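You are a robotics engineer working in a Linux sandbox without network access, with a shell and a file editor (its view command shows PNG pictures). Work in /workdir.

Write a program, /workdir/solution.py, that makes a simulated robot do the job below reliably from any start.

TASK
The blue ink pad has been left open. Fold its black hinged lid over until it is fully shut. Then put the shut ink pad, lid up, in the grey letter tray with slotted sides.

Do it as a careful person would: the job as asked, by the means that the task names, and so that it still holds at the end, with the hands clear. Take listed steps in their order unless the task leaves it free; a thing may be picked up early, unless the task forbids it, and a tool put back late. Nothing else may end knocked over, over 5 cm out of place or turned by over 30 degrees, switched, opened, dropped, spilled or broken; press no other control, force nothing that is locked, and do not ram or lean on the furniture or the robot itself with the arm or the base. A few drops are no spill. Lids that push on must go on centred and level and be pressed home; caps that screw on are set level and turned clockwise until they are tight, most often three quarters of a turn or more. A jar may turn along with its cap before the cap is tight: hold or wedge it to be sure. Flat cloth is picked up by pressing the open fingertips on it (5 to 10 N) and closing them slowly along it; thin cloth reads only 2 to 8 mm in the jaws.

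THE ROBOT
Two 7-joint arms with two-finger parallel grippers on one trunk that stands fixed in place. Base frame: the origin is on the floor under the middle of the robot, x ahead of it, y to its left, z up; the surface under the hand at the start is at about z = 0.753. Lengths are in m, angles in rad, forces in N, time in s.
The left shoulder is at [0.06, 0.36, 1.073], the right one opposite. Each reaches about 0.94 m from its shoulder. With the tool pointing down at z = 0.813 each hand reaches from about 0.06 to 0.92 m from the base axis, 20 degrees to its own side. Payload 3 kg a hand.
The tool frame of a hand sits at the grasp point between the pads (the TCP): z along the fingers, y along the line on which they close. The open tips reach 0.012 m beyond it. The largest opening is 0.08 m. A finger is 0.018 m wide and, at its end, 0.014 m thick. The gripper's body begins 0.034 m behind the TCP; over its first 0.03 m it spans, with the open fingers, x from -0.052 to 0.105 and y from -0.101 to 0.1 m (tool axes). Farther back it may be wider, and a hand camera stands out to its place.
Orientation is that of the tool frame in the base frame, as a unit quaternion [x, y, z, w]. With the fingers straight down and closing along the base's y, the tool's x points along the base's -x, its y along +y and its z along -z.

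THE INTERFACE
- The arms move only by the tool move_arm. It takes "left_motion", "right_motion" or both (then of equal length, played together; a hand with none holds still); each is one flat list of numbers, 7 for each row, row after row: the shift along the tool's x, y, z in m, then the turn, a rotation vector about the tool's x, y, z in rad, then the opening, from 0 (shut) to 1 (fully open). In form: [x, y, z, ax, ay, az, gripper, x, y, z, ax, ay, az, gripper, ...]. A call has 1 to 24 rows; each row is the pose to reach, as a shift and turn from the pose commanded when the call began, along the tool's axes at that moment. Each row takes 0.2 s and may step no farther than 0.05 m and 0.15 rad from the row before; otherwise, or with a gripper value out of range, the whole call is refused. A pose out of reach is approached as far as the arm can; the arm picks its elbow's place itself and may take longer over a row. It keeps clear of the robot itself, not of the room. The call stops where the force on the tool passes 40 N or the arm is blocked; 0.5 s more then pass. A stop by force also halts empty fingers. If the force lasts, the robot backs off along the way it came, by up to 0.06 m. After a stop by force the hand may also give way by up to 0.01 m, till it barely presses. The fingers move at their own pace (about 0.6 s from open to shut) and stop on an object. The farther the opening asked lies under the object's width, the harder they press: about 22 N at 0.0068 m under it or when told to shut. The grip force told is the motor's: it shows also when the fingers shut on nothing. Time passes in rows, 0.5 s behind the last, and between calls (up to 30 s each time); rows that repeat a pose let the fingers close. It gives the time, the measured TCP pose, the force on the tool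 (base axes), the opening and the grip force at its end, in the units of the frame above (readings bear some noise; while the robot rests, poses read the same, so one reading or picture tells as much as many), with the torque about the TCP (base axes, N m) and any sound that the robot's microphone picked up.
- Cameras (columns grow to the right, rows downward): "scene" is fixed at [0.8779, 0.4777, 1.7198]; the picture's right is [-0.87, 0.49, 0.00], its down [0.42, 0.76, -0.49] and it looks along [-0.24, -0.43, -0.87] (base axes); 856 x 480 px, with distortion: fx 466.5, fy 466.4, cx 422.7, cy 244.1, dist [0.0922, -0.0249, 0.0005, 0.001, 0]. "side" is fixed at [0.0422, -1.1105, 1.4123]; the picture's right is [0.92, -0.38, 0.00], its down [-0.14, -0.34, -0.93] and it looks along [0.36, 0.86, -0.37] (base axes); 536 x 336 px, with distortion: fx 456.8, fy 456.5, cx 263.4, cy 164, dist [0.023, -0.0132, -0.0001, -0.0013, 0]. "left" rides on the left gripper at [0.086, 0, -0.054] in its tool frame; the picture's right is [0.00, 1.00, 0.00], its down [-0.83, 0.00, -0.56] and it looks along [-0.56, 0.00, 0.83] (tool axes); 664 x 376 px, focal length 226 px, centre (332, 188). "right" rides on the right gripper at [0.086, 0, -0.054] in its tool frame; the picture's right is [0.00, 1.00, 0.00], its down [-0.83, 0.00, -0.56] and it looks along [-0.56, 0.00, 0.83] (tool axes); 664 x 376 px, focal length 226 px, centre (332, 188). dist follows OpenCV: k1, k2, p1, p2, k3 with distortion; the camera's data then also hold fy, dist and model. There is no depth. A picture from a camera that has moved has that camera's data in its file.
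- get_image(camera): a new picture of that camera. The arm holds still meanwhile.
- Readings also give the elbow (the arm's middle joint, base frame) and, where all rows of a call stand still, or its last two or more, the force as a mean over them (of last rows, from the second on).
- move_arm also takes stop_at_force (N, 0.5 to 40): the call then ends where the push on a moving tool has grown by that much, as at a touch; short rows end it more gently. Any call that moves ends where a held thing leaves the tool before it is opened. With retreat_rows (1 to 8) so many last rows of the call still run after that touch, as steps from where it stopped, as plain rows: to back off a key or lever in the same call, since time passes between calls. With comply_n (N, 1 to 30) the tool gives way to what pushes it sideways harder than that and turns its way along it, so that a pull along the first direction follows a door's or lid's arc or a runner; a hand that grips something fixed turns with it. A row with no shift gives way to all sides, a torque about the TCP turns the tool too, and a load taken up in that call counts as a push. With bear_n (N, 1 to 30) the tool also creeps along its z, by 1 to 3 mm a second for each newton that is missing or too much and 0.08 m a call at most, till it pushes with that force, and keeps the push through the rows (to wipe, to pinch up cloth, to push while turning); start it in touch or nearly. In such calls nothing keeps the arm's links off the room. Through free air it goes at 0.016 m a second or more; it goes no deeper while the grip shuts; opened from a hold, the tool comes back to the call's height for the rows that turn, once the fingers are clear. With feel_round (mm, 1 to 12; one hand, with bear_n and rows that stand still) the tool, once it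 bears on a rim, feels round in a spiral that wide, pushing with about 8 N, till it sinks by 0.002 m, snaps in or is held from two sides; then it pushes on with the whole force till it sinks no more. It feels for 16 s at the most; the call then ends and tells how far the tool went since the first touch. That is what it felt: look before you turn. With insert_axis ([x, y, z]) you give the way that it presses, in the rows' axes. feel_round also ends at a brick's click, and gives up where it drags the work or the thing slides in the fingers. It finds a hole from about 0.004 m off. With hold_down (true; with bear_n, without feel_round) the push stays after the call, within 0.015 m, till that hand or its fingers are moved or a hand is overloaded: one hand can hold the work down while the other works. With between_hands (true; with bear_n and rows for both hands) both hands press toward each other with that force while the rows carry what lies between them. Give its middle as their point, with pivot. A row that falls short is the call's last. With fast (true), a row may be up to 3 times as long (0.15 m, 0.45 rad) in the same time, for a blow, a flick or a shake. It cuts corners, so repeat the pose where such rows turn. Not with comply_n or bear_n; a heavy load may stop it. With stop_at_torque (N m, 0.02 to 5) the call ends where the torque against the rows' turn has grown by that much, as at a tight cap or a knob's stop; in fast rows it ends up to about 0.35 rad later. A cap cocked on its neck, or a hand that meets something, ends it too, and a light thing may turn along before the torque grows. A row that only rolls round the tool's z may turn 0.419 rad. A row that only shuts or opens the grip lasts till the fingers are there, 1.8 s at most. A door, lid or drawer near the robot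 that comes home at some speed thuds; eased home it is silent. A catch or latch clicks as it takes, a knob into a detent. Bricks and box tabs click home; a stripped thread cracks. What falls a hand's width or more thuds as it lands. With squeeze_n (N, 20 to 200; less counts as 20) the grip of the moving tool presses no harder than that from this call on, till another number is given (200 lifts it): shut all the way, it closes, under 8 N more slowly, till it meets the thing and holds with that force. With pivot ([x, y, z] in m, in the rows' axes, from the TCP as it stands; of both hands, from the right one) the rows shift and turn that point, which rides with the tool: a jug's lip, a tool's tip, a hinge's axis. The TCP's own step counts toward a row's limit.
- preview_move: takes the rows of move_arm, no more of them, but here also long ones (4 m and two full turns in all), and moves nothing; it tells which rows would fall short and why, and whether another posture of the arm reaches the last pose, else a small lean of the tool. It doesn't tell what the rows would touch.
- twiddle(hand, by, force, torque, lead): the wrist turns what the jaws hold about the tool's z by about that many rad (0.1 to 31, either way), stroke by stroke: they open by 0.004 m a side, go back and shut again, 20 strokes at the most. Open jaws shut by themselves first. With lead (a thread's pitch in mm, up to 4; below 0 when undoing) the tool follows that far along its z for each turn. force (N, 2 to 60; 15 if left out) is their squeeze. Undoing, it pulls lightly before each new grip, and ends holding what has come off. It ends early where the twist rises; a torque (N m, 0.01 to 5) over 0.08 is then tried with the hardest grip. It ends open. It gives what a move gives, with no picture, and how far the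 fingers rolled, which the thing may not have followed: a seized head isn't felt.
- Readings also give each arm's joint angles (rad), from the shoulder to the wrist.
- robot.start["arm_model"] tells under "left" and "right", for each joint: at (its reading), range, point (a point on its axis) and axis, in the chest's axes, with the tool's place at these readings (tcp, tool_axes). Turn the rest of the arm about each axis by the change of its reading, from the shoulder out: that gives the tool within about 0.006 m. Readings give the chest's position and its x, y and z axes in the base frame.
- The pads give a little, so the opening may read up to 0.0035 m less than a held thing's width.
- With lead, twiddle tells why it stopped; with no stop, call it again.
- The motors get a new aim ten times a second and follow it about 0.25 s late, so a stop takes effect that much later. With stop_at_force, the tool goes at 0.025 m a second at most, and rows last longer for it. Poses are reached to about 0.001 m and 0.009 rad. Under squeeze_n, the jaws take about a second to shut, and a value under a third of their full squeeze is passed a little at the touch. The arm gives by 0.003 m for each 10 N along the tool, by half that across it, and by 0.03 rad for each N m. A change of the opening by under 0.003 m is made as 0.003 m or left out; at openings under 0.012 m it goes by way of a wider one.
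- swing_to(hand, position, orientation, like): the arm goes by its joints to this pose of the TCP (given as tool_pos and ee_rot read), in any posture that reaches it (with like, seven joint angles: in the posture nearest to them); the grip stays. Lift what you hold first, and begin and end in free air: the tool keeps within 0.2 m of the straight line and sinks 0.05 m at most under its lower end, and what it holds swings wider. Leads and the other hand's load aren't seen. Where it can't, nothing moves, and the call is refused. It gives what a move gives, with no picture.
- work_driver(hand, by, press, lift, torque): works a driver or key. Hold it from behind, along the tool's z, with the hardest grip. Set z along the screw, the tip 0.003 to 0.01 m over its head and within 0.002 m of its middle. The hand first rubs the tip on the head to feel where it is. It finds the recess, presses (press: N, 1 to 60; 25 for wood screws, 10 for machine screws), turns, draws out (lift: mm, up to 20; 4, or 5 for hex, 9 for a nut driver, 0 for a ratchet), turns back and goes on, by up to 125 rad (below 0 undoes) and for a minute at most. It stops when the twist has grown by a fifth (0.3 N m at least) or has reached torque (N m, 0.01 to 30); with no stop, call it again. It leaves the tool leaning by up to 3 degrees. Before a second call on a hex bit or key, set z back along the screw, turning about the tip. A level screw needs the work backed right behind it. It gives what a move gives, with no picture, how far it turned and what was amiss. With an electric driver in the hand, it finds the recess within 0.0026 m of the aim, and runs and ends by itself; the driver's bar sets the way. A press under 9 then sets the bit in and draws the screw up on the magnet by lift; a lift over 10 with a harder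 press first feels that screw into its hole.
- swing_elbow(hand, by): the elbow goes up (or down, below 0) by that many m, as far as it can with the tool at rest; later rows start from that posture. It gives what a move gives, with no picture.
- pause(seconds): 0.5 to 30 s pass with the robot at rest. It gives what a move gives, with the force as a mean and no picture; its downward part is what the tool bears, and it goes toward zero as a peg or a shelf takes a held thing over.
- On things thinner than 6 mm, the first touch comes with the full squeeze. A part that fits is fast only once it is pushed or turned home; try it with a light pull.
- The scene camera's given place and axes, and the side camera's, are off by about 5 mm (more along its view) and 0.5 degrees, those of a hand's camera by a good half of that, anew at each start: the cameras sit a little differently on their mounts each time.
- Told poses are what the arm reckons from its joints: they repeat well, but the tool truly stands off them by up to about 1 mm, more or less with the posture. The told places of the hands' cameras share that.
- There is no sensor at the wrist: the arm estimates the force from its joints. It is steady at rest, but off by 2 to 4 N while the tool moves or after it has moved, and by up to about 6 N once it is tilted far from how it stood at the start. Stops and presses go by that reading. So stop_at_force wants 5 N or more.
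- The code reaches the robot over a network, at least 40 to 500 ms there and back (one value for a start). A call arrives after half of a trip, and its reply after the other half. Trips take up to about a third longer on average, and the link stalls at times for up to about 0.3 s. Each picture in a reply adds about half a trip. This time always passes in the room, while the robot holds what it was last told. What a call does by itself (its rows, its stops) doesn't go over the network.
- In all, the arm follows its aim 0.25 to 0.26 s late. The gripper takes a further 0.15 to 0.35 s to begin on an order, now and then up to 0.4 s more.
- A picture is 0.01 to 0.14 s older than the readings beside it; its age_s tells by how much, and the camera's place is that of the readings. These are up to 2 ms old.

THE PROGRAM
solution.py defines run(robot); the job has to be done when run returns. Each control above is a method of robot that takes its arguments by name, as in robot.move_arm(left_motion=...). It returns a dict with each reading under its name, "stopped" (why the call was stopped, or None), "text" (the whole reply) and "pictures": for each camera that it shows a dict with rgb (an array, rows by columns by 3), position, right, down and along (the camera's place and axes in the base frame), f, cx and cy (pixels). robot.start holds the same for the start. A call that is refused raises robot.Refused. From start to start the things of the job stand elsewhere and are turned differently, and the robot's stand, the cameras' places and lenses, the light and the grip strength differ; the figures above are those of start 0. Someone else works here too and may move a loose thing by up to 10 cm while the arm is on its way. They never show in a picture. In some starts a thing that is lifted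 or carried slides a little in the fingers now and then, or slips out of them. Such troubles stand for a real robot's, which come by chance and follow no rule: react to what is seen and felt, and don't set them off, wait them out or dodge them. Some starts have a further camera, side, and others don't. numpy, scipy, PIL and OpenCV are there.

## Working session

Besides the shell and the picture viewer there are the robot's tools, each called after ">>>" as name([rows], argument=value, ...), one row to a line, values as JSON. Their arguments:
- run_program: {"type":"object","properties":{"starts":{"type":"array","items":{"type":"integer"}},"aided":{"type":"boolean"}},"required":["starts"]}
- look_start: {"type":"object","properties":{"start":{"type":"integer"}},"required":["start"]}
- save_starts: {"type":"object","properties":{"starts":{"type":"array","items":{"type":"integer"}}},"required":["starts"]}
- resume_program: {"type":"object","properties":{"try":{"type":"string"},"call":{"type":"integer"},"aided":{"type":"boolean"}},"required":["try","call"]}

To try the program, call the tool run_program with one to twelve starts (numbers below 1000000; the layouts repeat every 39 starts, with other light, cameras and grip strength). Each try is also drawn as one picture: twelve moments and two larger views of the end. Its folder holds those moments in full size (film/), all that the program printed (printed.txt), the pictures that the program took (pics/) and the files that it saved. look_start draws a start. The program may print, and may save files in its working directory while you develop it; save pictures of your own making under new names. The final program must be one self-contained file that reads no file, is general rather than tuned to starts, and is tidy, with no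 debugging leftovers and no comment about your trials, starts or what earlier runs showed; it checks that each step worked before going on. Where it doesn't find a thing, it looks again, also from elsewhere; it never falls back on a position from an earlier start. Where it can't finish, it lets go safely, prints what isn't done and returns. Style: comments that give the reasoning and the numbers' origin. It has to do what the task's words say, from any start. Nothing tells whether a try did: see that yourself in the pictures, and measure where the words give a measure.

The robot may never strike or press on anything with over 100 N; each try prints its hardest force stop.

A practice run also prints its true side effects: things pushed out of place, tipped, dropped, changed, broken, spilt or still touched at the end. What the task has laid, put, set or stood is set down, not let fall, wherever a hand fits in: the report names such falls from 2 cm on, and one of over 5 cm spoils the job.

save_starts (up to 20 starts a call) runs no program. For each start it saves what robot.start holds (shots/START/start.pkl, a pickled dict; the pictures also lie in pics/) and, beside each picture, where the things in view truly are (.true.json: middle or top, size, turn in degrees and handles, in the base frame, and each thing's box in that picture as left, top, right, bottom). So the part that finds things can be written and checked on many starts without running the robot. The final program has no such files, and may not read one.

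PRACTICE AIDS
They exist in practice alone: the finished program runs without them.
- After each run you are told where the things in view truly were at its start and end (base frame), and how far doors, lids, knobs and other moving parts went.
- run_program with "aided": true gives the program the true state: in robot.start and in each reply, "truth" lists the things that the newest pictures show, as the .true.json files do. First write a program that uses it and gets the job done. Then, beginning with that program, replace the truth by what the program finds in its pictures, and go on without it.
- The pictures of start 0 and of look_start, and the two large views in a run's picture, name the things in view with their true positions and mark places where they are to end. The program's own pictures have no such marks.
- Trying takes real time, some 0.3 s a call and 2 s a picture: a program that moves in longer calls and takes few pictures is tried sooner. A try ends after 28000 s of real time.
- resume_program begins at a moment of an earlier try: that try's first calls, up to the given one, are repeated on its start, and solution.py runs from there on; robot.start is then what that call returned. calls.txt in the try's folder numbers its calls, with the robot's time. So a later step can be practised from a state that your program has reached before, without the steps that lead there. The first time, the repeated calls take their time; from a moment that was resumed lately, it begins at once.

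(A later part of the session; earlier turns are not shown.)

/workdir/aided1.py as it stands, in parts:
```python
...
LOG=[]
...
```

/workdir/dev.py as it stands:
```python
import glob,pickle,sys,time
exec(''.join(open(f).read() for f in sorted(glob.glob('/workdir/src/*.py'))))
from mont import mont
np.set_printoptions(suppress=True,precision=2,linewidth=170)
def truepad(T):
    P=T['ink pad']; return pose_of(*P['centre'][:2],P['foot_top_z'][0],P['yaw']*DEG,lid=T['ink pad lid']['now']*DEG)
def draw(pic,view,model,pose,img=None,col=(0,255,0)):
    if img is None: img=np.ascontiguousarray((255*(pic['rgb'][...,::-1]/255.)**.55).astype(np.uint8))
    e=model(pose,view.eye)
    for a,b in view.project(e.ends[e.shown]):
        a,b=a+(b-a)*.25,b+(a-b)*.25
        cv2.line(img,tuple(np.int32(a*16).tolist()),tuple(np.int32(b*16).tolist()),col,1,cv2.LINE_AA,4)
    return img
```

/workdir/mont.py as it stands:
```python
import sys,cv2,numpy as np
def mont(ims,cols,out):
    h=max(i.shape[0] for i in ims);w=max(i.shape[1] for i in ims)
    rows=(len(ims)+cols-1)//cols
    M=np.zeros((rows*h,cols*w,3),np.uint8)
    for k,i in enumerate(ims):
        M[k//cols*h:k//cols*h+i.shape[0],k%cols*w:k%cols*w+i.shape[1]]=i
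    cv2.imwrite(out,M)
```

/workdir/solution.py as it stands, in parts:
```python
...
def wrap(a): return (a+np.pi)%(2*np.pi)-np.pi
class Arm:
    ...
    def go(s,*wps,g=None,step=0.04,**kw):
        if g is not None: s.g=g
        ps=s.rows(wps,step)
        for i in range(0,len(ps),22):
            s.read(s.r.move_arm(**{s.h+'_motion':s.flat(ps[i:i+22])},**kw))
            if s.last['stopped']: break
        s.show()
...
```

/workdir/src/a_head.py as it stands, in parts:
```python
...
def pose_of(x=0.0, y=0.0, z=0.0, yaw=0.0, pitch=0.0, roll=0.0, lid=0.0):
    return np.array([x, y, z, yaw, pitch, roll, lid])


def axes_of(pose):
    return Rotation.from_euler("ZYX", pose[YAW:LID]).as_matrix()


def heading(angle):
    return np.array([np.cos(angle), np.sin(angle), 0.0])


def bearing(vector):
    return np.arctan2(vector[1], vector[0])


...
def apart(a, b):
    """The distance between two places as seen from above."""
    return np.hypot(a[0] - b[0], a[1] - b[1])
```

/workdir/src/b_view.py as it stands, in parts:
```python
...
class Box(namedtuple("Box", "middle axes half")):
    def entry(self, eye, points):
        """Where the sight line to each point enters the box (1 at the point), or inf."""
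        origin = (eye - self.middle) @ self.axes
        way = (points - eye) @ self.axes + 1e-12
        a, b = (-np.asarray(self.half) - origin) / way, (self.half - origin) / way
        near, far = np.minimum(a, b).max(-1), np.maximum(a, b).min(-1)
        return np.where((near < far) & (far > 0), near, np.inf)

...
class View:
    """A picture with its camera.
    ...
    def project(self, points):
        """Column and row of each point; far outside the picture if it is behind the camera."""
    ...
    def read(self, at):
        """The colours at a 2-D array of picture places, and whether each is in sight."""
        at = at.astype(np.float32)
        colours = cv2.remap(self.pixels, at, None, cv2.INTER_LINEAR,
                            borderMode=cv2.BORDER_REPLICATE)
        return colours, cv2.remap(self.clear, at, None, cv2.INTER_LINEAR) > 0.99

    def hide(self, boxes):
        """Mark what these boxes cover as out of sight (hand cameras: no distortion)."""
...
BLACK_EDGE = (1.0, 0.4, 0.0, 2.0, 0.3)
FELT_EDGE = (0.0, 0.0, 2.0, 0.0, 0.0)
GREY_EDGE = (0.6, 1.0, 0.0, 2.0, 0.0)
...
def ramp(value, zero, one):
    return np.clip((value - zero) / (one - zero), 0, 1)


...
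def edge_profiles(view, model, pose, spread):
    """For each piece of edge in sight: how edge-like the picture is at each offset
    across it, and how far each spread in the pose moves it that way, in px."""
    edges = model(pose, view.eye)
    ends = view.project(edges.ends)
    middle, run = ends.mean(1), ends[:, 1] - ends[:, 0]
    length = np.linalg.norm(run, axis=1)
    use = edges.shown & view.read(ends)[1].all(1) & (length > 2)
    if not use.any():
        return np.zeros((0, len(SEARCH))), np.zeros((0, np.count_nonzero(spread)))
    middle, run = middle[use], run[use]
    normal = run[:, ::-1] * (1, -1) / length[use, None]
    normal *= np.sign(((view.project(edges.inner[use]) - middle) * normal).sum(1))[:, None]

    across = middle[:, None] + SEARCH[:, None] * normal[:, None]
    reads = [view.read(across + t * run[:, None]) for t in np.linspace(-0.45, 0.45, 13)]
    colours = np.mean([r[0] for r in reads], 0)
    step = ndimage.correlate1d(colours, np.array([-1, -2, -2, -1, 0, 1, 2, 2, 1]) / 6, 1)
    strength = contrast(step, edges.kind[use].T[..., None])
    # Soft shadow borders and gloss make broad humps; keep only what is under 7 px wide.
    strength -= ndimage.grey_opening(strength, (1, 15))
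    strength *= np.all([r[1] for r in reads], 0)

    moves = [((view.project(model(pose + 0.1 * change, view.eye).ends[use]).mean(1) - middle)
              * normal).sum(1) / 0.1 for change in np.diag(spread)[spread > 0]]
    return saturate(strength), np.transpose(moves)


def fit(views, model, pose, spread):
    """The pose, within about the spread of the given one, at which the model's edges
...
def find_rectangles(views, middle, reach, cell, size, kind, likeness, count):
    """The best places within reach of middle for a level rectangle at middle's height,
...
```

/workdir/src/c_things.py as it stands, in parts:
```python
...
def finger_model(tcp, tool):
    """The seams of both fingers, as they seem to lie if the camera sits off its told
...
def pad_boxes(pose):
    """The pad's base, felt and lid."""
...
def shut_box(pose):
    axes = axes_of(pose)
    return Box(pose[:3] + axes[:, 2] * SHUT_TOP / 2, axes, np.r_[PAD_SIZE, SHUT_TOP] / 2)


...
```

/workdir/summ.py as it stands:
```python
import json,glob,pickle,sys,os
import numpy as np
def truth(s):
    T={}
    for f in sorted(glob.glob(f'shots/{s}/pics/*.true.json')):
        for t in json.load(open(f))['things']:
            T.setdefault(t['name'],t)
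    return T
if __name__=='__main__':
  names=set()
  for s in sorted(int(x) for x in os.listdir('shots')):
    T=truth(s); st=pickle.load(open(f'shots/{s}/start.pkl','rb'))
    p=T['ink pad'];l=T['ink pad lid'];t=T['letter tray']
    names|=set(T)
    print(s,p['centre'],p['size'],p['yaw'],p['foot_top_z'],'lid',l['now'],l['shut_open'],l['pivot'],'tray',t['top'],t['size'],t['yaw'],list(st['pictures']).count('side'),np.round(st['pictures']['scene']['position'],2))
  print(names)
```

View /workdir/v/m0.png

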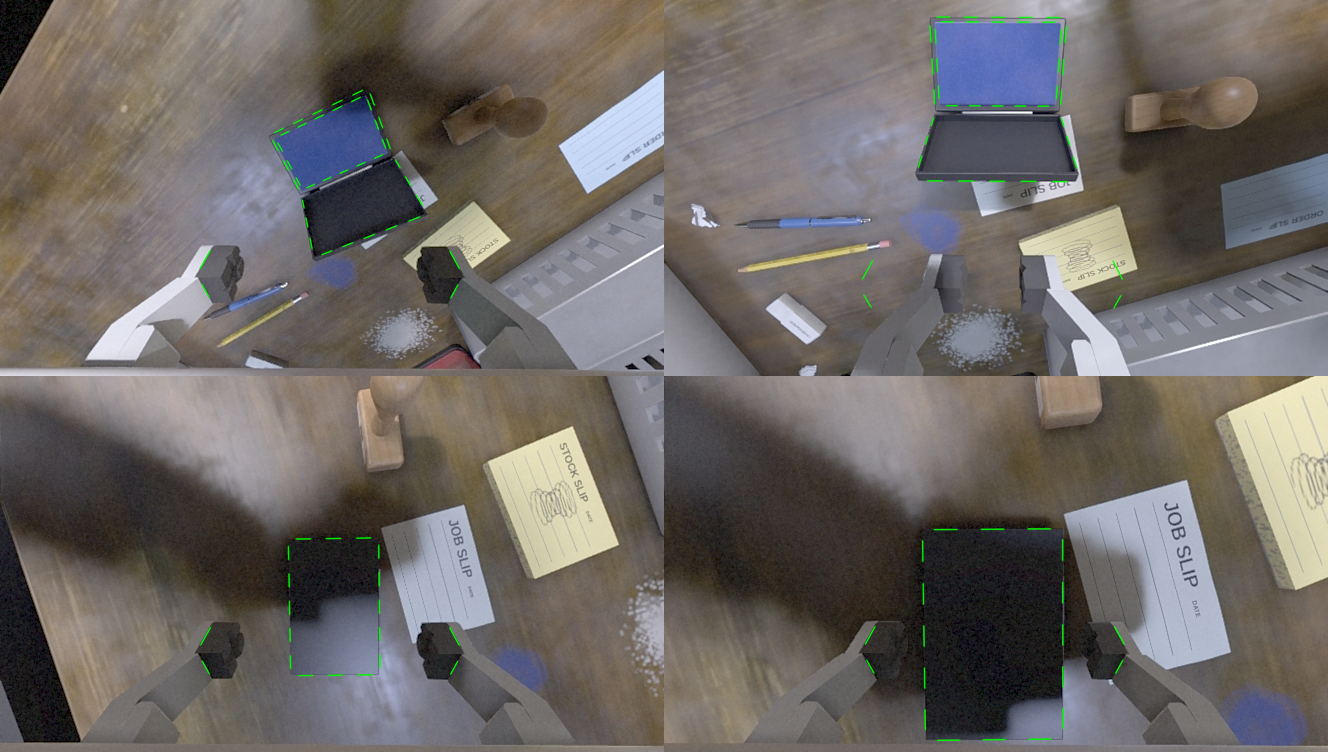

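```bash
cd /workdir; cat >> src/c_things.py <<'E'
def face_colours(view, box, blind=None):
    """Colours of the parts of a box's top face that are in sight and not behind blind."""
    grid = np.dstack(np.meshgrid(np.linspace(-0.85, 0.85, 12), np.linspace(-0.8, 0.8, 8), [1.0]))
    points = box.middle + (grid * box.half) @ box.axes.T
    colours, clear = view.read(view.project(points))
    if blind is not None:
        clear &= blind.entry(view.eye, points) > 1
    return colours[clear]


def share(likeness, colours):
    """The share of the colours that are as they should be; 1 where none is seen."""
    return (likeness(colours).sum() + 1) / (len(colours) + 1)


def fit_open_pad(views, pose, spread):
    pose, score = fit(views, open_model, pose, spread)
    _, felt, lid = pad_boxes(pose)
    return pose, (score * share(like_felt, face_colours(views[-1], felt, lid))
                  * share(like_lid, face_colours(views[-1], lid)))


def fit_shut_pad(view, pose, spread):
    pose, score = fit([view], shut_model, pose, spread)
    colours = face_colours(view, shut_box(pose))
    return pose, score * share(like_lid, colours) * (len(colours) > 40)


def best_of(fits):
    return max(fits, key=lambda one: one[1], default=(None, 0.0))


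def search_open_pad(view, middle, reach):
    """The open pad within reach of middle. The felt gives its place; which long side
    bears the lid, and at what angle, is settled by trying them."""
    spread = pose_of(0.005, 0.005, 0.008, 4 * DEG, lid=15 * DEG)
    places = find_rectangles([view], middle + FELT_TOP * UP, reach, 0.002, FELT_SIZE,
                             FELT_EDGE, like_felt, 1)
    return best_of(fit_open_pad([view], pose_of(x, y, middle[2], yaw + flip, lid=lid * DEG), spread)
                   for _, x, y, yaw in places for flip in (0, np.pi) for lid in (60, 90, 120, 150))


def search_shut_pad(view, middle, reach):
    spread = pose_of(0.005, 0.005, 0.006, 4 * DEG)
    places = find_rectangles([view], middle + SHUT_TOP * UP, reach, 0.002, PAD_SIZE,
                             BLACK_EDGE, like_lid, 3)
    return best_of(fit_shut_pad(view, pose_of(x, y, middle[2], yaw), spread)
                   for _, x, y, yaw in places)


def fit_tray(view, pose, slack):
    pose, score = fit([view], tray_model, pose, pose_of(slack, slack, 0.003, slack / 0.25))
    floor = Box(pose[:3], axes_of(pose), np.r_[TRAY_SIZE / 2, TRAY_FLOOR])
    colours = face_colours(view, floor)
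    return pose, score * share(like_tray, colours) * ramp(len(colours), 0, 40)


def search_tray(views, middle, reach):
    """The tray within reach of middle: the grey rectangle whose rim and slots fit best
    over all views, at the pose that the clearest of them gives."""
    places = find_rectangles(views, middle + TRAY_RIM * UP, reach, 0.006, TRAY_SIZE,
                             GREY_EDGE, like_tray, 3)
    fits = [[fit_tray(view, pose_of(x, y, middle[2], yaw), 0.018) for view in views]
            for _, x, y, yaw in places]
    return best_of(max(fits, key=lambda each: sum(score for _, score in each), default=[]))


E
cat > t2.py <<'E'
from dev import *
import dev
from summ import truth
for s in range(28):
    st=pickle.load(open(f'shots/{s}/start.pkl','rb'));T=truth(s);t=truepad(T);V={};fs=[]
    for n,p in st['pictures'].items():
        v=V[n]=View(p)
        if n in('left','right'):
            R=Rotation.from_quat(st[n+'_ee_rot']).as_matrix();m=finger_model(np.array(st[n+'_tool_pos']),R)
            o,sc=fit([v],m,pose_of(),pose_of(.008,.008,.008))
            o2,sc2=best_of(fit([v],m,pose_of(*np.array(k)*.005),pose_of(.006,.006,.006)) for k in product((-1,1),repeat=3))
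            fs.append(round(float(sc2),2))
            if abs(o-o2).max()>.001: print('   finger',n,o[:3]*1000,sc,o2[:3]*1000,sc2)
            v.eye+=R@o2[:3]
    vs=[V[k] for k in('scene','left','right')]
    t0=time.time();mid=np.array([.6,0,.75])
    r=find_rectangles(vs,mid+FELT_TOP*UP,.55,.004,FELT_SIZE,FELT_EDGE,like_felt,2)
    t1=time.time()
    mid=np.array([.7,0,t[2]]);Y=T['letter tray']
    pl=find_rectangles(vs,mid+TRAY_RIM*UP,.6,.006,TRAY_SIZE,GREY_EDGE,like_tray,2)
    f=[[fit_tray(v,pose_of(x,y,t[2],yaw),.018) for v in vs] for _,x,y,yaw in pl]
    print(s,fs,'pad',[(round(float(a[0]),2),round(apart(a[1:],t)*1000)) for a in r],'tray',[(round(float(a[0]),2),round(apart(a[1:],Y['top'])*1000)) for a in pl],[[(round(float(b),2),round(apart(a,Y['top'])*1000)) for a,b in g] for g in f[:1]],[round(float(max(b for a,b in g)),2) for g in f[1:]])
print(t1-t0,time.time()-t1)
for fsz in [(.1,.062),(.099,.061),(.098,.06),(.097,.059),(.096,.058)]:
    dev.FELT_SIZE[:]=fsz;r=[]
    for s in (0,3,6,11,16,23):
        for e in pickle.load(open(f'runs/006_start{s}/log.pkl','rb')):
            if e['tag'] in('open1','open2'): r.append(fit([View(e['pic'])],open_model,truepad(e['truth']),pose_of(.006,.006,.008,.05,lid=.1))[1])
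    print(fsz,np.mean(r))
E
time python3 t2.py
```

```text
0 [0.79, 0.8] pad [(2.42, 3), (0.89, 22)] tray [(1.38, 3), (0.77, 131)] [[(0.46, 13), (0.46, 5), (0.33, 8)]] [0.12]
1 [0.76, 0.76] pad [(2.13, 7), (0.76, 23)] tray [(1.34, 15), (0.66, 141)] [[(0.5, 20), (0.47, 5), (0.54, 4)]] [0.11]
2 [0.78, 0.78] pad [(0.74, 2), (0.4, 202)] tray [(1.23, 9), (0.94, 91)] [[(0.5, 12), (0.54, 12), (0.49, 5)]] [0.39]
3 [0.77, 0.75] pad [(1.41, 5), (0.54, 26)] tray [(1.29, 6), (0.77, 111)] [[(0.53, 3), (0.57, 8), (0.27, 8)]] [0.12]
   finger right [0.77 5.1  7.37] 0.6288026697674276 [-6.71  0.29 10.98] 0.7839094356092708
4 [0.78, 0.77] pad [(0.72, 18), (0.24, 30)] tray [(1.31, 21), (0.51, 249)] [[(0.48, 16), (0.59, 8), (0.43, 31)]] [0.1]
5 [0.78, 0.77] pad [(0.54, 5), (0.35, 212)] tray [(1.21, 11), (0.76, 75)] [[(0.54, 17), (0.56, 1), (0.56, 4)]] [0.17]
6 [0.71, 0.8] pad [(1.7, 3), (0.69, 18)] tray [(0.93, 9), (0.76, 99)] [[(0.4, 17), (0.51, 5), (0.56, 5)]] [0.29]
7 [0.78, 0.76] pad [(1.15, 12), (0.41, 30)] tray [(1.18, 6), (0.87, 102)] [[(0.5, 15), (0.5, 4), (0.46, 9)]] [0.11]
8 [0.74, 0.83] pad [(2.25, 2), (0.95, 31)] tray [(1.32, 9), (0.98, 86)] [[(0.54, 12), (0.6, 5), (0.33, 7)]] [0.18]
9 [0.77, 0.77] pad [(1.13, 6), (0.52, 15)] tray [(1.24, 18), (0.87, 111)] [[(0.43, 21), (0.48, 4), (0.25, 24)]] [0.12]
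10 [0.81, 0.76] pad [(2.2, 9), (0.82, 15)] tray [(1.36, 57), (0.38, 276)] [[(0.18, 56), (0.19, 55), (0.19, 62)]] [0.06]
11 [0.78, 0.81] pad [(1.23, 9), (0.32, 306)] tray [(1.27, 12), (0.92, 78)] [[(0.51, 15), (0.57, 8), (0.36, 8)]] [0.12]
12 [0.81, 0.78] pad [(0.75, 24), (0.43, 37)] tray [(1.23, 15), (0.75, 124)] [[(0.5, 7), (0.57, 8), (0.39, 28)]] [0.09]
   finger right [-3.16  0.03 -6.15] 0.42931378232447887 [-3.29  0.17  3.35] 0.7071770057523802
13 [0.71, 0.78] pad [(2.01, 4), (0.68, 25)] tray [(1.2, 20), (0.7, 97)] [[(0.5, 24), (0.43, 10), (0.47, 6)]] [0.17]
14 [0.73, 0.72] pad [(2.21, 1), (0.74, 22)] tray [(1.23, 15), (0.74, 101)] [[(0.4, 30), (0.39, 4), (0.61, 7)]] [0.23]
   finger right [-1.03  0.85 -9.22] 0.4027453072086663 [-1.14  1.14  0.67] 0.6670479353232521
15 [0.67, 0.8] pad [(2.15, 3), (0.76, 21)] tray [(1.4, 14), (1.03, 101)] [[(0.55, 8), (0.39, 9), (0.47, 17)]] [0.16]
16 [0.81, 0.81] pad [(2.16, 5), (0.7, 20)] tray [(1.3, 4), (0.58, 234)] [[(0.49, 14), (0.57, 2), (0.28, 6)]] [0.11]
17 [0.78, 0.79] pad [(0.75, 10), (0.36, 13)] tray [(1.22, 11), (0.72, 642)] [[(0.49, 13), (0.56, 9), (0.31, 6)]] [0.29]
18 [0.81, 0.78] pad [(0.76, 8), (0.5, 29)] tray [(1.21, 5), (0.78, 123)] [[(0.49, 5), (0.58, 3), (0.32, 20)]] [0.16]
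   finger left [3.35 2.87 1.28] 0.6685983906461361 [-4.46 -1.92  5.39] 0.7707319773287052
19 [0.77, 0.77] pad [(1.35, 4), (0.76, 20)] tray [(1.35, 9), (0.84, 109)] [[(0.55, 10), (0.56, 2), (0.3, 7)]] [0.16]
20 [0.81, 0.77] pad [(0.72, 7), (0.4, 32)] tray [(1.28, 45), (0.54, 197)] [[(0.21, 48), (0.3, 29), (0.13, 63)]] [0.07]
21 [0.81, 0.78] pad [(0.79, 11), (0.3, 236)] tray [(1.21, 39), (0.77, 78)] [[(0.28, 66), (0.57, 2), (0.4, 33)]] [0.39]
22 [0.74, 0.73] pad [(0.37, 9), (0.21, 259)] tray [(1.08, 16), (0.78, 78)] [[(0.4, 33), (0.59, 2), (0.57, 7)]] [0.17]
23 [0.81, 0.75] pad [(1.5, 5), (0.75, 23)] tray [(1.58, 4), (0.88, 89)] [[(0.44, 15), (0.51, 5), (0.4, 7)]] [0.13]
24 [0.78, 0.76] pad [(1.54, 5), (0.55, 24)] tray [(1.21, 15), (0.81, 137)] [[(0.47, 8), (0.5, 9), (0.44, 7)]] [0.18]
25 [0.78, 0.74] pad [(1.62, 4), (0.66, 22)] tray [(1.22, 46), (0.74, 169)] [[(0.33, 51), (0.41, 7), (0.13, 79)]] [0.11]
26 [0.78, 0.74] pad [(0.62, 7), (0.31, 267)] tray [(1.19, 2), (0.64, 637)] [[(0.5, 2), (0.54, 3), (0.55, 8)]] [0.11]
27 [0.77, 0.77] pad [(2.04, 12), (0.78, 25)] tray [(1.08, 21), (0.91, 113)] [[(0.47, 35), (0.46, 6), (0.62, 5)]] [0.13]
0.9589464664459229 0.8434033393859863
(0.1, 0.062) 0.5995544291301538
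(0.099, 0.061) 0.5930909108447583
(0.098, 0.06) 0.5789773878369618
(0.097, 0.059) 0.5517233778284726
(0.096, 0.058) 0.5453930252556124
real	0m55.960s
user	0m54.548s
sys	0m0.255s
```

```bash
cd /workdir; python3 - <<'E'
import re
s=open('src/c_things.py').read()
i=s.index('def search_tray')
s=s[:i]+'''def search_tray(views, middle, reach):
    """The tray within reach of middle: the grey rectangle whose rim and slots fit best
    over all views. Returns each view's fit of it."""
    places = find_rectangles(views, middle + TRAY_RIM * UP, reach, 0.006, TRAY_SIZE,
                             GREY_EDGE, like_tray, 2)
    # A wall's foot or its row of slots can pass for the rim, some 0.05 m off.
    fits = [[best_of(fit_tray(view, pose_of(x + dx, y + dy, middle[2], yaw), 0.018)
                     for dx, dy in product((-0.035, 0, 0.035), repeat=2)) for view in views]
            for _, x, y, yaw in places]
    return max(fits, key=lambda each: sum(score for _, score in each), default=[])


'''
open('src/c_things.py','w').write(s)
s=open('src/b_view.py').read()
s=s.replace('''    step = ndimage.correlate1d(colours, np.array([-1, -2, -2, -1, 0, 1, 2, 2, 1]) / 6, 1)
''','''    # Brightness is stepped linearly, since its log would draw a blurred edge to the dark side.
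    colours[..., 0] = np.exp(colours[..., 0])
    step = ndimage.correlate1d(colours, np.array([-1, -2, -2, -1, 0, 1, 2, 2, 1]) / 6, 1)
    step[..., 0] /= 0.7 * ndimage.maximum_filter1d(colours[..., 0], 21, 1)
''')
open('src/b_view.py','w').write(s)
E
cat > src/d_arm.py <<'E'
# ---------------------------------------------------------------------------
# The arms
# ---------------------------------------------------------------------------

# A hand's pose is (x, y, z, yaw, tilt). The jaws always close level. Yaw is the
# bearing of the tool's x, the camera's side; tilt swings the fingers from straight
# down towards that side, which lifts the camera.
TILT = 4

TIP = 0.012                             # the fingertips reach this far beyond the TCP
FINGER_HALF = 0.009
JAWS = 0.08
CAMERA = np.array([0.086, 0.0, -0.054])

# From the arm model: the wrist's centre lies this far behind and beside the TCP,
# and gets at most 0.719 m from the shoulder.
WRIST_BEHIND, WRIST_BESIDE = 0.207, 0.088
EASY_REACH, FULL_REACH = 0.70, 0.712

# The TCP's height over the desk on the way. The tallest things there are 0.1 m high.
TRAVEL_HEIGHT = 0.14


class Setback(Exception):
    """A step did not work; look again and go on from what is seen."""


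class Stuck(Exception):
    """The job cannot be finished."""


def hand_at(point, yaw, tilt):
    return np.r_[point[:3], yaw, tilt]


def raised(hand, by):
    return hand + (0, 0, by, 0, 0)


def tool_axes(hand):
    ahead, tilt = heading(hand[YAW]), hand[TILT]
    x = ahead * np.cos(tilt) + UP * np.sin(tilt)
    z = ahead * np.sin(tilt) - UP * np.cos(tilt)
    return np.column_stack([x, np.cross(z, x), z])


class Arm:
    def __init__(self, robot, name):
        self.robot, self.name = robot, name
        self.side = 1 if name == "left" else -1
        self.shoulder = np.add(robot.start["chest position"],
                               robot.start["arm_model"][name]["point"][0])
        self.jaws = 1.0
        self.clicked = False
        self.mount_fits = []
        self.take(robot.start)

    def take(self, reply):
        tcp = np.array(reply[f"{self.name}_tool_pos"])
        self.axes = Rotation.from_quat(reply[f"{self.name}_ee_rot"]).as_matrix()
        self.hand = self.unwound(hand_at(tcp, bearing(self.axes[:, 1]) + np.pi / 2,
                                         np.arctan2(self.axes[2, 0], -self.axes[2, 2])))
        self.opening = reply[f"{self.name}_opening"]
        self.force = np.array(reply[f"{self.name}_contact_force"])
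        self.clicked |= any(line.startswith("heard") and "click" in line
                            for line in reply["text"].splitlines())

    def holds_pad(self):
        """The soft tips make the opening read up to 0.0035 m under the true width."""
        return self.jaws == 0 and abs(self.opening - PAD_SIZE[1]) < 0.005

    def roll(self, hand):
        """About how far the last joint is from mid-range, where the camera faces the
        shoulder less 45 degrees. It goes 2.86 rad either way."""
        return wrap(hand[YAW] - bearing(self.shoulder - hand[:3]) + self.side * np.pi / 4)

    def unwound(self, hand):
        """The same pose with the yaw counted so that turning to it avoids the joint's stop."""
        middle = bearing(hand[:3] - self.shoulder) + np.pi - self.side * np.pi / 4
        return hand_at(hand, middle + self.roll(hand), hand[TILT])

    def stretch(self, hand):
        """The distance from shoulder to wrist that this pose needs."""
        z = tool_axes(hand)[:, 2]
        back = self.shoulder - hand[:3] + WRIST_BEHIND * z
        return np.hypot(back @ z, np.linalg.norm(back - (back @ z) * z) - WRIST_BESIDE)

    def strain(self, *hands, reach=EASY_REACH):
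        """0 for poses at ease, 1 to 2 near the joints' limits, inf beyond them."""
        worst = 0.0
        for hand in hands:
            stretch, roll = self.stretch(hand), abs(self.roll(hand)) / 2.5
            if not 0.27 < stretch < reach or roll > 1:
                return np.inf
            worst = max(worst, ((stretch - 0.5) / 0.2) ** 2 + roll ** 4)
        return worst

    def send(self, rows, **options):
        flat = [float(value) for row in rows for value in (*row, self.jaws)]
        reply = self.robot.move_arm(**{f"{self.name}_motion": flat}, **options)
        self.take(reply)
        return not reply["stopped"]

    def move(self, *hands, step=0.04, **options):
        """Go through these poses by at most step a row. False if stopped on the way."""
        path, last = [], self.hand
        for hand in map(self.unwound, hands):
            change = hand - last
            count = np.ceil(max(np.linalg.norm(change[:3]) / step, np.linalg.norm(change[3:]) / 0.13, 1))
            path += list(np.linspace(last, hand, int(count) + 1)[1:])
            last = hand
        loaded = self.holds_pad()
        for first in range(0, len(path), 24):
            if np.linalg.norm(path[first][:3] - self.hand[:3]) > step + 0.008:
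                return False
            rows = [np.r_[(hand[:3] - self.hand[:3]) @ self.axes,
                          Rotation.from_matrix(self.axes.T @ tool_axes(hand)).as_rotvec()]
                    for hand in path[first:first + 24]]
            if not self.send(rows, **options) or (loaded and not self.holds_pad()):
                return False
        return True

    def creep(self, hand):
        """Move at 4 mm/s, so that the arm's lag adds little force. True at a touch."""
        return not self.move(hand, step=0.0008, stop_at_force=6)

    def stay(self, rows, **options):
        return self.send([np.zeros(6)] * rows, **options)

    def set_jaws(self, jaws):
        self.jaws = jaws
        self.stay(2, squeeze_n=45)

    def is_at(self, hand):
        error = self.unwound(hand) - self.hand
        return np.linalg.norm(error[:3]) < 0.006 and np.linalg.norm(error[3:]) < 0.04

    def travel(self, hand, height):
        """Go to a pose by way of this height, with the jaws empty."""
        over = [raised(h, max(height - h[Z], 0)) for h in (self.hand, hand)]
        if not self.move(*over) or not self.is_at(over[1]):
            # A straight line can run a joint into its stop where another posture gets there.
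            self.take(self.robot.swing_to(
                hand=self.name, position=over[1][:3].tolist(),
                orientation=Rotation.from_matrix(tool_axes(hand)).as_quat().tolist()))
        if not self.is_at(hand) and not (self.move(hand, step=0.02) and self.is_at(hand)):
            raise Setback(f"the {self.name} hand did not get where it was sent")

    def look(self, picture=None):
        """A view from the hand. Its camera sits some millimetres off its told place, more
        than the jaws have to spare round the pad; the open fingers show by how much."""
        view = View(picture or self.robot.get_image(camera=self.name)["pictures"][self.name])
        tcp = self.hand[:3]
        if self.opening > JAWS - 0.001 and len(self.mount_fits) < 4:
            self.mount_fits.append(best_of(
                fit([view], finger_model(tcp, self.axes), pose_of(*guess), pose_of(*[0.006] * 3))
                for guess in product((-0.005, 0.005), repeat=3)))
        if self.mount_fits:
            view.eye += self.axes @ best_of(self.mount_fits)[0][:3]
        fingers = [((0, side * (self.opening / 2 + out), z), half) for side in (-1, 1)
                   for out, z, half in ((0.008, 0.002, (0.01, 0.007, 0.011)),
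                                        (0.017, -0.025, (0.012, 0.013, 0.018)))]
        view.hide([Box(tcp + self.axes @ at, self.axes, np.array(half)) for at, half in fingers])
        return view


E
cat > src/e_job.py <<'E'
# ---------------------------------------------------------------------------
# The job
# ---------------------------------------------------------------------------

# The pad is gripped with the hand tilted. That reaches 0.08 m farther than fingers
# straight down, which the tray needs; it also lifts the camera over the tray's walls
# and points it straight down at the pad.
GRIP_TILT = 33 * DEG
GRIP_HEIGHT = TIP * np.cos(GRIP_TILT) + FINGER_HALF * np.sin(GRIP_TILT) + 0.0015

# At that tilt, the corners of what hangs below the tray's rim, seen from above as
# (towards the camera, sideways) from the TCP: the pad, the hand's body, the block on its back.
HAND_OUTLINE = np.array([(ahead, side * aside) for side in (-1, 1) for ahead, aside in
                         ((0.055, 0.036), (0.004, 0.101), (-0.061, 0.101), (-0.089, 0.019))])

# A true outline scores 0.4 to 0.7; wood grain and shadows stay under 0.25.
FOUND = 0.3

# The part of the desk that the arms reach, as a circle.
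WORK_MIDDLE, WORK_RADIUS = (0.65, 0.0), 0.55

# Heights over the grip pose: the fingertips 0.01 m over the lid, and the pad's underside
# clear of the 0.08 m high stamp and the tray's rim.
HOVER, CARRY = SHUT_TOP + 0.009, 0.105


def room_in_tray(tray, middle, yaw, outline):
    """The least gap between an outline so placed and the tray's walls; below 0 outside."""
    points = middle[:3] + outline @ [heading(yaw), heading(yaw + np.pi / 2)]
    local = (points - tray[:3]) @ axes_of(tray)
    return np.min(TRAY_SIZE / 2 - TRAY_WALL - abs(local[:, :2]))


def lid_pusher(pad, angle, yaw):
    """The pose of upright fingers that push the lid, at this angle, from behind."""
    back = heading(pad[YAW] + np.pi / 2)
    along, outward = UP * np.sin(angle) - back * np.cos(angle), UP * np.cos(angle) + back * np.sin(angle)
    edge = pad[:3] + HINGE[1] * back + HINGE[2] * UP + LID_LENGTH * along + LID_DEPTH * outward
    # While the lid leans back, its edge rides on the fingers' side; past upright their
    # tips ride on its back. Either way they overlap by 0.012 m, for errors in height.
    touch = edge - 0.012 * (UP if angle > np.pi / 2 else along)
    # Over the top the fingers rise no farther. The edge then slides up them, and that
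    # friction holds the light pad down on the desk instead of lifting it.
    touch[2] = min(touch[2], pad[Z] + 0.064)
    return hand_at(touch + FINGER_HALF * back + TIP * UP, yaw, 0)


class Job:
    def __init__(self, robot):
        self.robot = robot
        self.arms = [Arm(robot, "left"), Arm(robot, "right")]
        self.arm = self.arms[0]
        self.desk = DESK_GUESS
        self.tray = None
        self.pad = None
        self.hint = None            # where to look for the pad first
        self.latched = False
        self.set_down = False       # the pad was let go at rest on the tray's floor
        pictures = robot.start["pictures"]
        self.first_views = ([arm.look(pictures.get(arm.name)) for arm in self.arms]
                            + [View(pictures["scene"]) if "scene" in pictures else self.scene()])

    def scene(self):
        return View(self.robot.get_image(camera="scene")["pictures"]["scene"])

    def on_desk(self, place):
        return np.r_[place[:2], self.desk]

    # -- Choosing and moving a hand ------------------------------------------

    def choose(self, options):
        """Of (arm, poses, cost) take the least strained, and clear the other arm away.
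        Changing arms takes time, so it counts as a strain."""
        costs = [arm.strain(*hands) + cost + 1.5 * (arm is not self.arm) for arm, hands, cost in options]
        if np.isinf(min(costs)):
            raise Setback("neither arm reaches the place")
        self.arm, hands, _ = options[np.argmin(costs)]
        self.make_room(hands[0])
        return hands

    def make_room(self, place):
        """Fold the idle arm up, swung outwards till it is two hands' widths from place."""
        idle = self.other(self.arm)
        for swing in idle.side * np.arange(0, 80, 15) * DEG:
            rest = hand_at(idle.shoulder + 0.33 * heading(swing) + 0.08 * UP, swing + np.pi, 0)
            if apart(rest, place) > 0.45:
                break
        if idle.hand[Z] < rest[Z] - 0.02 or apart(idle.hand, place) < min(apart(rest, place), 0.45) - 0.04:
            idle.travel(rest, self.desk + TRAVEL_HEIGHT + 0.04)

    def other(self, arm):
        return self.arms[arm is self.arms[0]]

    def look_at(self, place, distance=0.25):
        """A view of a place on the desk from above."""
        place = self.on_desk(place)
        sight = np.array([-0.375, 0.0, 0.927])      # tool axes: mid-picture, above the fingers
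        options = []
        for arm, tilt, turn in product(self.arms, (15 * DEG, GRIP_TILT), np.arange(-4, 4) * np.pi / 4):
            hand = hand_at(place, arm.hand[YAW] + turn, tilt)
            hand[:3] -= tool_axes(hand) @ (CAMERA + distance * sight)
            options.append((arm, [hand], np.linalg.norm((arm.unwound(hand) - arm.hand)[3:])))
        hand, = self.choose(options)
        self.arm.jaws = 1.0
        self.arm.travel(hand, self.desk + TRAVEL_HEIGHT)
        return self.arm.look()

    def views_over(self, places, distance=0.25):
        """(place, view) for the given places, then for a grid over the whole work area."""
        grid = product((0.4, 0.6, 0.8), (-0.35, 0.0, 0.3))
        for source in (places, grid):
            for place in source:
                try:
                    yield self.on_desk(place), self.look_at(place, distance)
                except Setback:
                    continue

    # -- Finding things ------------------------------------------------------

    def find_tray(self, views):
        """Views are the hands', then the scene camera's. That one is too coarsely placed
        to set the pad down by, so it only tells where to look."""
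        fits = search_tray(views, self.on_desk(WORK_MIDDLE), WORK_RADIUS)
        self.tray, score = best_of(fits[:-1])
        # From afar, a fit that is off by one slot can still score 0.4.
        if score > 0.45:
            return
        for place, view in self.views_over([best_of(fits)[0]] if fits else [], 0.33):
            self.tray, score = best_of(search_tray([view], place, 0.25))
            if score > FOUND:
                return
        raise Stuck("the letter tray was not found")

    def pad_places(self):
        """Likely places of the pad, the cheapest to come by first."""
        if self.hint is not None:
            yield self.hint
        views = self.first_views if self.hint is None else [self.arm.look(), self.scene()]
        looks = [(FELT_TOP, FELT_SIZE, FELT_EDGE, like_felt), (SHUT_TOP, PAD_SIZE, BLACK_EDGE, like_lid)]
        for top, *look in looks[::-1 if self.latched else 1]:
            middle = self.on_desk(WORK_MIDDLE) + top * UP
            for _, x, y, _ in find_rectangles(views, middle, WORK_RADIUS, 0.004, *look, 3):
                yield x, y

    def find_pad(self):
        for place, view in self.views_over(self.pad_places()):
            # The inside of an open lid looks much like a shut pad, so the felt goes first.
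            pad, score = search_open_pad(view, place, 0.16)
            if score > FOUND:
                self.latched = False
                break
            pad, score = search_shut_pad(view, place, 0.16)
            if pad is not None and self.pad is not None:
                # The outline does not show the hinge's side; it is where it was last seen.
                pad[YAW] = self.pad[YAW] + wrap(pad[YAW] - self.pad[YAW], np.pi)
            if score > FOUND:
                break
            if pad is not None and not self.latched:
                spread = pose_of(0.008, 0.008, 0.005, 5 * DEG, lid=15 * DEG)
                pad, score = best_of(fit_open_pad([view], pad + pose_of(yaw=flip, lid=35 * DEG), spread)
                                     for flip in (0, np.pi))
                if score > FOUND:
                    break
        else:
            raise Stuck("the ink pad was not found")
        if self.pad is None:
            self.desk = pad[Z]
        self.pad = self.hint = pad

    def pad_in_tray(self):
        corners = np.array(list(product((-0.5, 0.5), repeat=2))) * PAD_SIZE
        return room_in_tray(self.tray, self.pad, self.pad[YAW], corners) > -0.01

    # -- Shutting the lid ----------------------------------------------------

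    def fold_lid(self):
        pad, options = self.pad, []
        back = heading(pad[YAW] + np.pi / 2)
        # Leading with the camera's side keeps the felt in sight, so that is preferred.
        for arm, (turn, cost) in product(self.arms, ((-np.pi / 2, 0), (np.pi / 2, 0.4))):
            behind = lid_pusher(pad, max(pad[LID], np.pi / 2), pad[YAW] + turn)
            behind[:3] += 0.018 * back - 0.003 * UP
            above = hand_at(np.r_[behind[:2], pad[Z] + TRAVEL_HEIGHT], behind[YAW], 20 * DEG)
            options.append((arm, [above, behind, lid_pusher(pad, 0, behind[YAW])], cost))
        above, behind, _ = self.choose(options)
        arm = self.arm

        # Fingers a little apart push at two points, so the pad does not swivel.
        arm.jaws = 0.3
        arm.travel(above, self.desk + TRAVEL_HEIGHT)
        self.confirm_open_pad()
        if not arm.move(behind, step=0.005, stop_at_force=8):
            raise Setback("the fingers met something behind the lid")
        pad = self.confirm_open_pad()

        # The catch begins to resist at 3 degrees; the last 12 are left to a slow touch.
        angles = np.linspace(max(pad[LID], np.pi / 2), 12 * DEG, 16)
        arm.clicked = False
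        arm.move(*(lid_pusher(pad, angle, behind[YAW]) for angle in angles), step=0.012, stop_at_force=10)
        shut = lid_pusher(pad, 0, behind[YAW])
        if apart(arm.hand, shut) > 0.015:
            raise Setback("the lid resisted on the way")
        arm.creep(raised(shut, -0.008))
        self.latched = arm.clicked

    def confirm_open_pad(self):
        """Check from where the hand is that nobody has moved the pad."""
        spread = pose_of(0.004, 0.004, 0.004, 3 * DEG, lid=3 * DEG)
        pad, score = fit_open_pad([self.arm.look()], self.pad, spread)
        if score < FOUND or apart(pad, self.pad) > 0.008:
            raise Setback("the ink pad is not where it was")
        return pad

    def press_lid(self):
        """Press near the free edge, harder and harder, till the catch takes."""
        top = self.pad[:3] - 0.02 * heading(self.pad[YAW] + np.pi / 2) + (SHUT_TOP + TIP) * UP
        hand, = self.choose([(arm, [hand_at(top, self.pad[YAW] + turn, 0)], 0)
                             for arm in self.arms for turn in (-np.pi / 2, np.pi / 2)])
        arm = self.arm
        arm.jaws, arm.clicked = 0.3, False
        arm.travel(raised(hand, 0.025), self.desk + TRAVEL_HEIGHT)
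        if not arm.creep(raised(hand, -0.01)):
            raise Setback("the fingers missed the lid")
        for force in (10, 17, 24, 30):
            if not arm.clicked:
                arm.stay(6, bear_n=force)
        # A lid that bears the whole press lying flat, with no click, was home already.
        self.latched = arm.clicked or (arm.force[2] > 20 and abs(arm.hand[Z] - hand[Z]) < 0.005)

    # -- Moving the pad ------------------------------------------------------

    def tray_spot(self, arm):
        """Where this arm can set the pad down with its hand clear of the walls, or None.
        Room beyond 0.03 m is worth nothing, so then the arm stays less stretched."""
        tray, spots = self.tray, []
        axes = axes_of(tray)
        for quarter, x, y in product(range(4), np.linspace(-0.06, 0.06, 41), np.linspace(-0.06, 0.06, 21)):
            hand = hand_at(tray[:3] + axes @ (x, y, TRAY_FLOOR + GRIP_HEIGHT),
                           tray[YAW] + quarter * np.pi / 2, GRIP_TILT)
            room = room_in_tray(tray, hand, hand[YAW], HAND_OUTLINE)
            if room > 0.003 and np.isfinite(arm.strain(hand, raised(hand, CARRY), reach=FULL_REACH)):
                spots.append((hand, min(room, 0.03) - 0.1 * arm.stretch(hand)))
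        return best_of(spots)[0]

    def grip_on(self, pad, yaw):
        """The grip on the pad's long sides whose yaw is nearest the given one."""
        return hand_at(pad[:3] + GRIP_HEIGHT * UP, yaw + wrap(pad[YAW] - yaw, np.pi), GRIP_TILT)

    def relay_spot(self):
        """A bare place on the desk where this arm can leave the pad for the other,
        turned so that the other's tilted hand reaches it best."""
        giver, taker = self.arm, self.other(self.arm)
        line = np.arange(-0.3, 0.3, 0.004)
        cells = self.pad[:3] + np.dstack([*np.meshgrid(line, line), np.zeros((len(line),) * 2)])
        local = (cells - self.pad[:3]) @ axes_of(self.pad)
        bare = np.all(abs(local[..., :2]) < PAD_SIZE / 2 + 0.015, -1)
        for view in (*self.first_views, giver.look(), self.scene()):
            bare |= bare_desk(view, cells)
        # Pad and open fingers cover a square of 0.15 m.
        clutter = ndimage.uniform_filter(1.0 - bare, 38, mode="constant", cval=1)
        spots = []
        for place, cluttered in zip(cells[::5, ::5].reshape(-1, 3), clutter[::5, ::5].ravel()):
            taken = hand_at(place + GRIP_HEIGHT * UP, bearing(place - taker.shoulder), GRIP_TILT)
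            for given in (taken, taken + (0, 0, 0, np.pi, 0)):
                strain = (giver.strain(given, raised(given, CARRY))
                          + taker.strain(taken, reach=EASY_REACH - 0.03))
                if np.isfinite(strain):
                    spots.append((given, -3 * cluttered - apart(place, self.pad) - 0.03 * strain))
        if not spots:
            raise Stuck("no place on the desk is in reach of both arms")
        return best_of(spots)[0]

    def pick_up(self, grip):
        arm = self.arm
        arm.jaws = 1.0
        arm.travel(raised(grip, HOVER), self.desk + TRAVEL_HEIGHT)
        # The jaws have 4 mm to spare on each side, so aim by a look from right above the lid.
        pad, score = fit_shut_pad(arm.look(), self.pad, pose_of(0.005, 0.005, 0.004, 3 * DEG))
        if score < FOUND or apart(pad, self.pad) > 0.01:
            raise Setback("the ink pad is not where it was")
        self.pad = self.hint = pad
        grip = self.grip_on(pad, grip[YAW])
        arm.move(raised(grip, HOVER - 0.005), step=0.005)
        if not arm.move(grip, step=0.0012, stop_at_force=6):
            if arm.hand[Z] > grip[Z] + 0.004:
                raise Setback("a finger came down on something")
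            arm.move(raised(arm.hand, 0.001))
        arm.set_jaws(0.0)
        if not arm.holds_pad():
            raise Setback("the jaws did not close on the ink pad")
        self.set_down = False
        self.carry(raised(grip, CARRY), step=0.015)
        if self.sag(arm.look()) > 0.007:
            # Half of the fingers' hold is gone; that would not last the way.
            self.put_down(grip)
            raise Setback("the ink pad slid in the fingers")

    def carry(self, *hands, **options):
        """Move with the pad. False if stopped by a touch."""
        free = self.arm.move(*hands, **options)
        self.hint = self.arm.hand
        if not self.arm.holds_pad():
            raise Setback("the ink pad slipped out of the fingers")
        return free

    def held_pad(self, view):
        """The pad's pose in the fingers. It can have slid down or along, or swivelled."""
        hand = self.arm.hand
        gripped = pose_of(*hand[:2], hand[Z] - GRIP_HEIGHT, hand[YAW])
        pad, score = best_of(fit([view], shut_model, gripped - pose_of(z=drop),
                                 pose_of(0.004, 0.004, 0.004, 1 * DEG, 5 * DEG)) for drop in (0, 0.008))
        return pad if score > FOUND else gripped

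    def sag(self, view):
        """How much lower than when it was gripped the held pad's lowest edge hangs."""
        pad = self.held_pad(view)
        return self.arm.hand[Z] - GRIP_HEIGHT - pad[Z] + abs(np.sin(pad[PITCH])) * PAD_SIZE[0] / 2

    def put_down(self, spot):
        """Lower the pad till it rests, and only then let go."""
        arm = self.arm
        # A pad that has slid can hang up to the whole grip height lower.
        self.carry(raised(spot, GRIP_HEIGHT + 0.004), step=0.005, stop_at_force=7)
        for _ in range(4):
            touched = not self.carry(raised(spot, -0.008), step=0.001, stop_at_force=5)
            # A stop that comes early is a rest only if the pad is seen to hang that much lower.
            gap = arm.hand[Z] - spot[Z]
            if not touched or gap < 0.005 or gap - self.sag(arm.look()) < 0.005:
                break
        else:
            raise Setback("something is in the way of setting the ink pad down")
        arm.set_jaws(1.0)
        arm.move(raised(arm.hand, HOVER), step=0.008)

    def put_in_tray(self, spot):
        arm = self.arm
        for _ in range(3):
            self.make_room(spot)
            self.carry(raised(spot, CARRY), step=0.025)
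            view = arm.look()
            held = shut_box(self.held_pad(view))
            view.hide([held._replace(half=held.half + 0.003)])
            tray, score = best_of(search_tray([view], self.on_desk(self.tray), 0.12)
                                  + [fit_tray(view, self.tray, 0.012)])
            if score > FOUND:
                self.tray = tray
            spot = self.tray_spot(arm)
            if spot is None or score < FOUND:
                raise Setback("the letter tray is not where it was")
            if apart(spot, arm.hand) < 0.03:
                break
        self.carry(raised(spot, TRAY_RIM + 0.01), step=0.015)
        self.put_down(spot)
        self.set_down = True

    def move_pad(self):
        spots = {arm: self.tray_spot(arm) for arm in self.arms}
        if all(spot is None for spot in spots.values()):
            raise Stuck("neither arm reaches into the letter tray")
        grips = [self.grip_on(self.pad, self.pad[YAW] + flip) for flip in (0, np.pi)]
        grip, _ = self.choose([(arm, [grip, raised(grip, CARRY)], 10 * (spots[arm] is None))
                               for arm in self.arms for grip in grips])
        spot = spots[self.arm]
        relay = self.relay_spot() if spot is None else None
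        try:
            self.pick_up(grip)
            if relay is None:
                self.put_in_tray(spot)
            else:
                self.carry(raised(relay, CARRY), step=0.025)
                self.put_down(relay)
        finally:
            if self.arm.holds_pad():
                # Whatever went wrong, the place it came from is known to take it.
                above = raised(grip, CARRY)
                self.carry(raised(self.arm.hand, above[Z] - self.arm.hand[Z]), above, step=0.02)
                self.put_down(grip)

    # -- The whole -----------------------------------------------------------

    def next_step(self):
        """Look at the pad and do what it needs next. True once it needs nothing."""
        self.find_pad()
        if self.tray is None:
            self.find_tray(self.first_views)
        if self.pad[LID] > 0:
            self.fold_lid()
        elif not self.latched:
            self.press_lid()
        elif self.set_down and self.pad_in_tray():
            return True
        else:
            self.move_pad()
        return False

    def clear_hand(self):
        """Let go, and lift the hand straight out of the work."""
        arm = self.arm
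        if arm.jaws == 0:
            arm.set_jaws(1.0)
        arm.move(raised(arm.hand, max(self.desk + TRAVEL_HEIGHT - arm.hand[Z], 0)), step=0.02)

    def work(self):
        # Three rounds do it when nothing goes wrong; each slip costs another.
        for _ in range(40):
            try:
                if self.next_step():
                    return
            except (Setback, self.robot.Refused) as trouble:
                print(f"Looking again: {trouble}.")
                self.clear_hand()
        raise Stuck("too many steps went wrong")


def run(robot):
    job = Job(robot)
    try:
        job.work()
        print("Done: the ink pad lies shut, lid up, in the letter tray.")
    except Stuck as reason:
        job.clear_hand()
        undone = "the ink pad is not set down in the tray"
        print(f"Not done: {'' if job.latched else 'the lid is not shut and '}{undone}; {reason}.")
E
cat >> src/c_things.py <<'E'
def bare_desk(view, cells):
    """Which of a grid of points on the desk show plain wood: warm, and with no edge."""
    colours, clear = view.read(view.project(cells))
    colours = cv2.GaussianBlur(colours, (0, 0), 1)
    slope = np.hypot(*np.gradient(colours[..., 0]))
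    return clear & (colours[..., 1] + colours[..., 2] < -0.1) & (colours[..., 0] < 0.8) & (slope < 0.08)


E
cat > devwrap.py <<'E'

# ---- development logging
import pickle as _pk, traceback as _tb
_run=run
def run(robot):
    f=open('out.txt','w'); LOG=[]; T={}; G=globals(); cur={}
    def P(*a): print(*a,file=f,flush=True)
    def fp(p): return 'None' if p is None else '(%.4f %.4f %.4f '%tuple(p[:3])+' '.join('%.1f'%(x/DEG) for x in p[3:])+')'
    def upd(r):
        for t in r.get('truth',[]) or []:
            if not (t['name']=='letter tray' and 'top' not in t): T[t['name']]=t
    def ts():
        if 'ink pad' not in T: return ''
        p=T['ink pad']; return f"TRUE {p['centre'][:2]} z{p['foot_top_z'][0]} y{p['yaw']} t{p['tilt']} lid{T.get('ink pad lid',{}).get('now')}"
    class Rb:
        Refused=robot.Refused; start=robot.start
        def __getattr__(s,n):
            def call(**k):
                r=getattr(robot,n)(**k); upd(r); cur['n']=cur.get('n',0)+1
                if n=='get_image':
                    c=k['camera']; a=cur.get('last',robot.start)
                    LOG.append(dict(n=cur['n'],cam=c,pic=r['pictures'][c],truth=dict(T),by=[x.name for x in _tb.extract_stack()][-6:-1],tool=(np.array(a[c+'_tool_pos']),Rotation.from_quat(a[c+'_ee_rot']).as_matrix(),a[c+'_opening']) if c in('left','right') else None))
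                    P(cur['n'],'PIC',len(LOG)-1,c,ts())
                elif 'time' in r:
                    cur['last']=r; h=k.get('hand') or ('left' if 'left_motion' in k else 'right')
                    P(cur['n'],r['time'],n[:5],h[0],r[h+'_tool_pos'],'F',r[h+'_contact_force'],r[h+'_opening'],'q',r[h+'_joint angles'],[x[:70] for x in r['text'].split('chest axes')[1].split('\n')[1:]])
                return r
            return call
    def spy(name):
        o=G[name]
        def w(*a,**k):
            r=o(*a,**k); by=_tb.extract_stack()[-2].name
            if by!='<genexpr>': P('   *',name,by,[(fp(p),round(float(s),2)) for p,s in (r if isinstance(r,list) else [r])])
            return r
        G[name]=w
    for n in ('search_open_pad','search_shut_pad','search_tray','fit_open_pad','fit_shut_pad','fit_tray'): spy(n)
    def spym(name):
        o=getattr(Job,name)
        def w(s,*a,**k):
            P('>>',name)
            try: r=o(s,*a,**k)
            except Exception as e: P('!!',name,repr(e)[:150]); raise
            if r is not None: P('<<',name,fp(r) if np.ndim(r)==1 and len(r)>3 else np.round(r,4).tolist())
            return r
        setattr(Job,name,w)
    for n in ('fold_lid','press_lid','pick_up','put_down','put_in_tray','relay_spot','tray_spot','sag','find_tray','route','drag_pad','draw_tray'):
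        if hasattr(Job,n): spym(n)
    upd(robot.start)
    try: _run(Rb())
    finally: _pk.dump((robot.start,LOG),open('log.pkl','wb')); P('END',ts())
E
cat > build.sh <<'E'
#!/bin/bash
cd /workdir; cat src/*.py > solution.py; [ "$1" = dev ] && cat devwrap.py $2 >> solution.py; python3 -c "import solution" && wc -l solution.py
E
chmod +x build.sh; ./build.sh dev
```

```text
1103 solution.py
```

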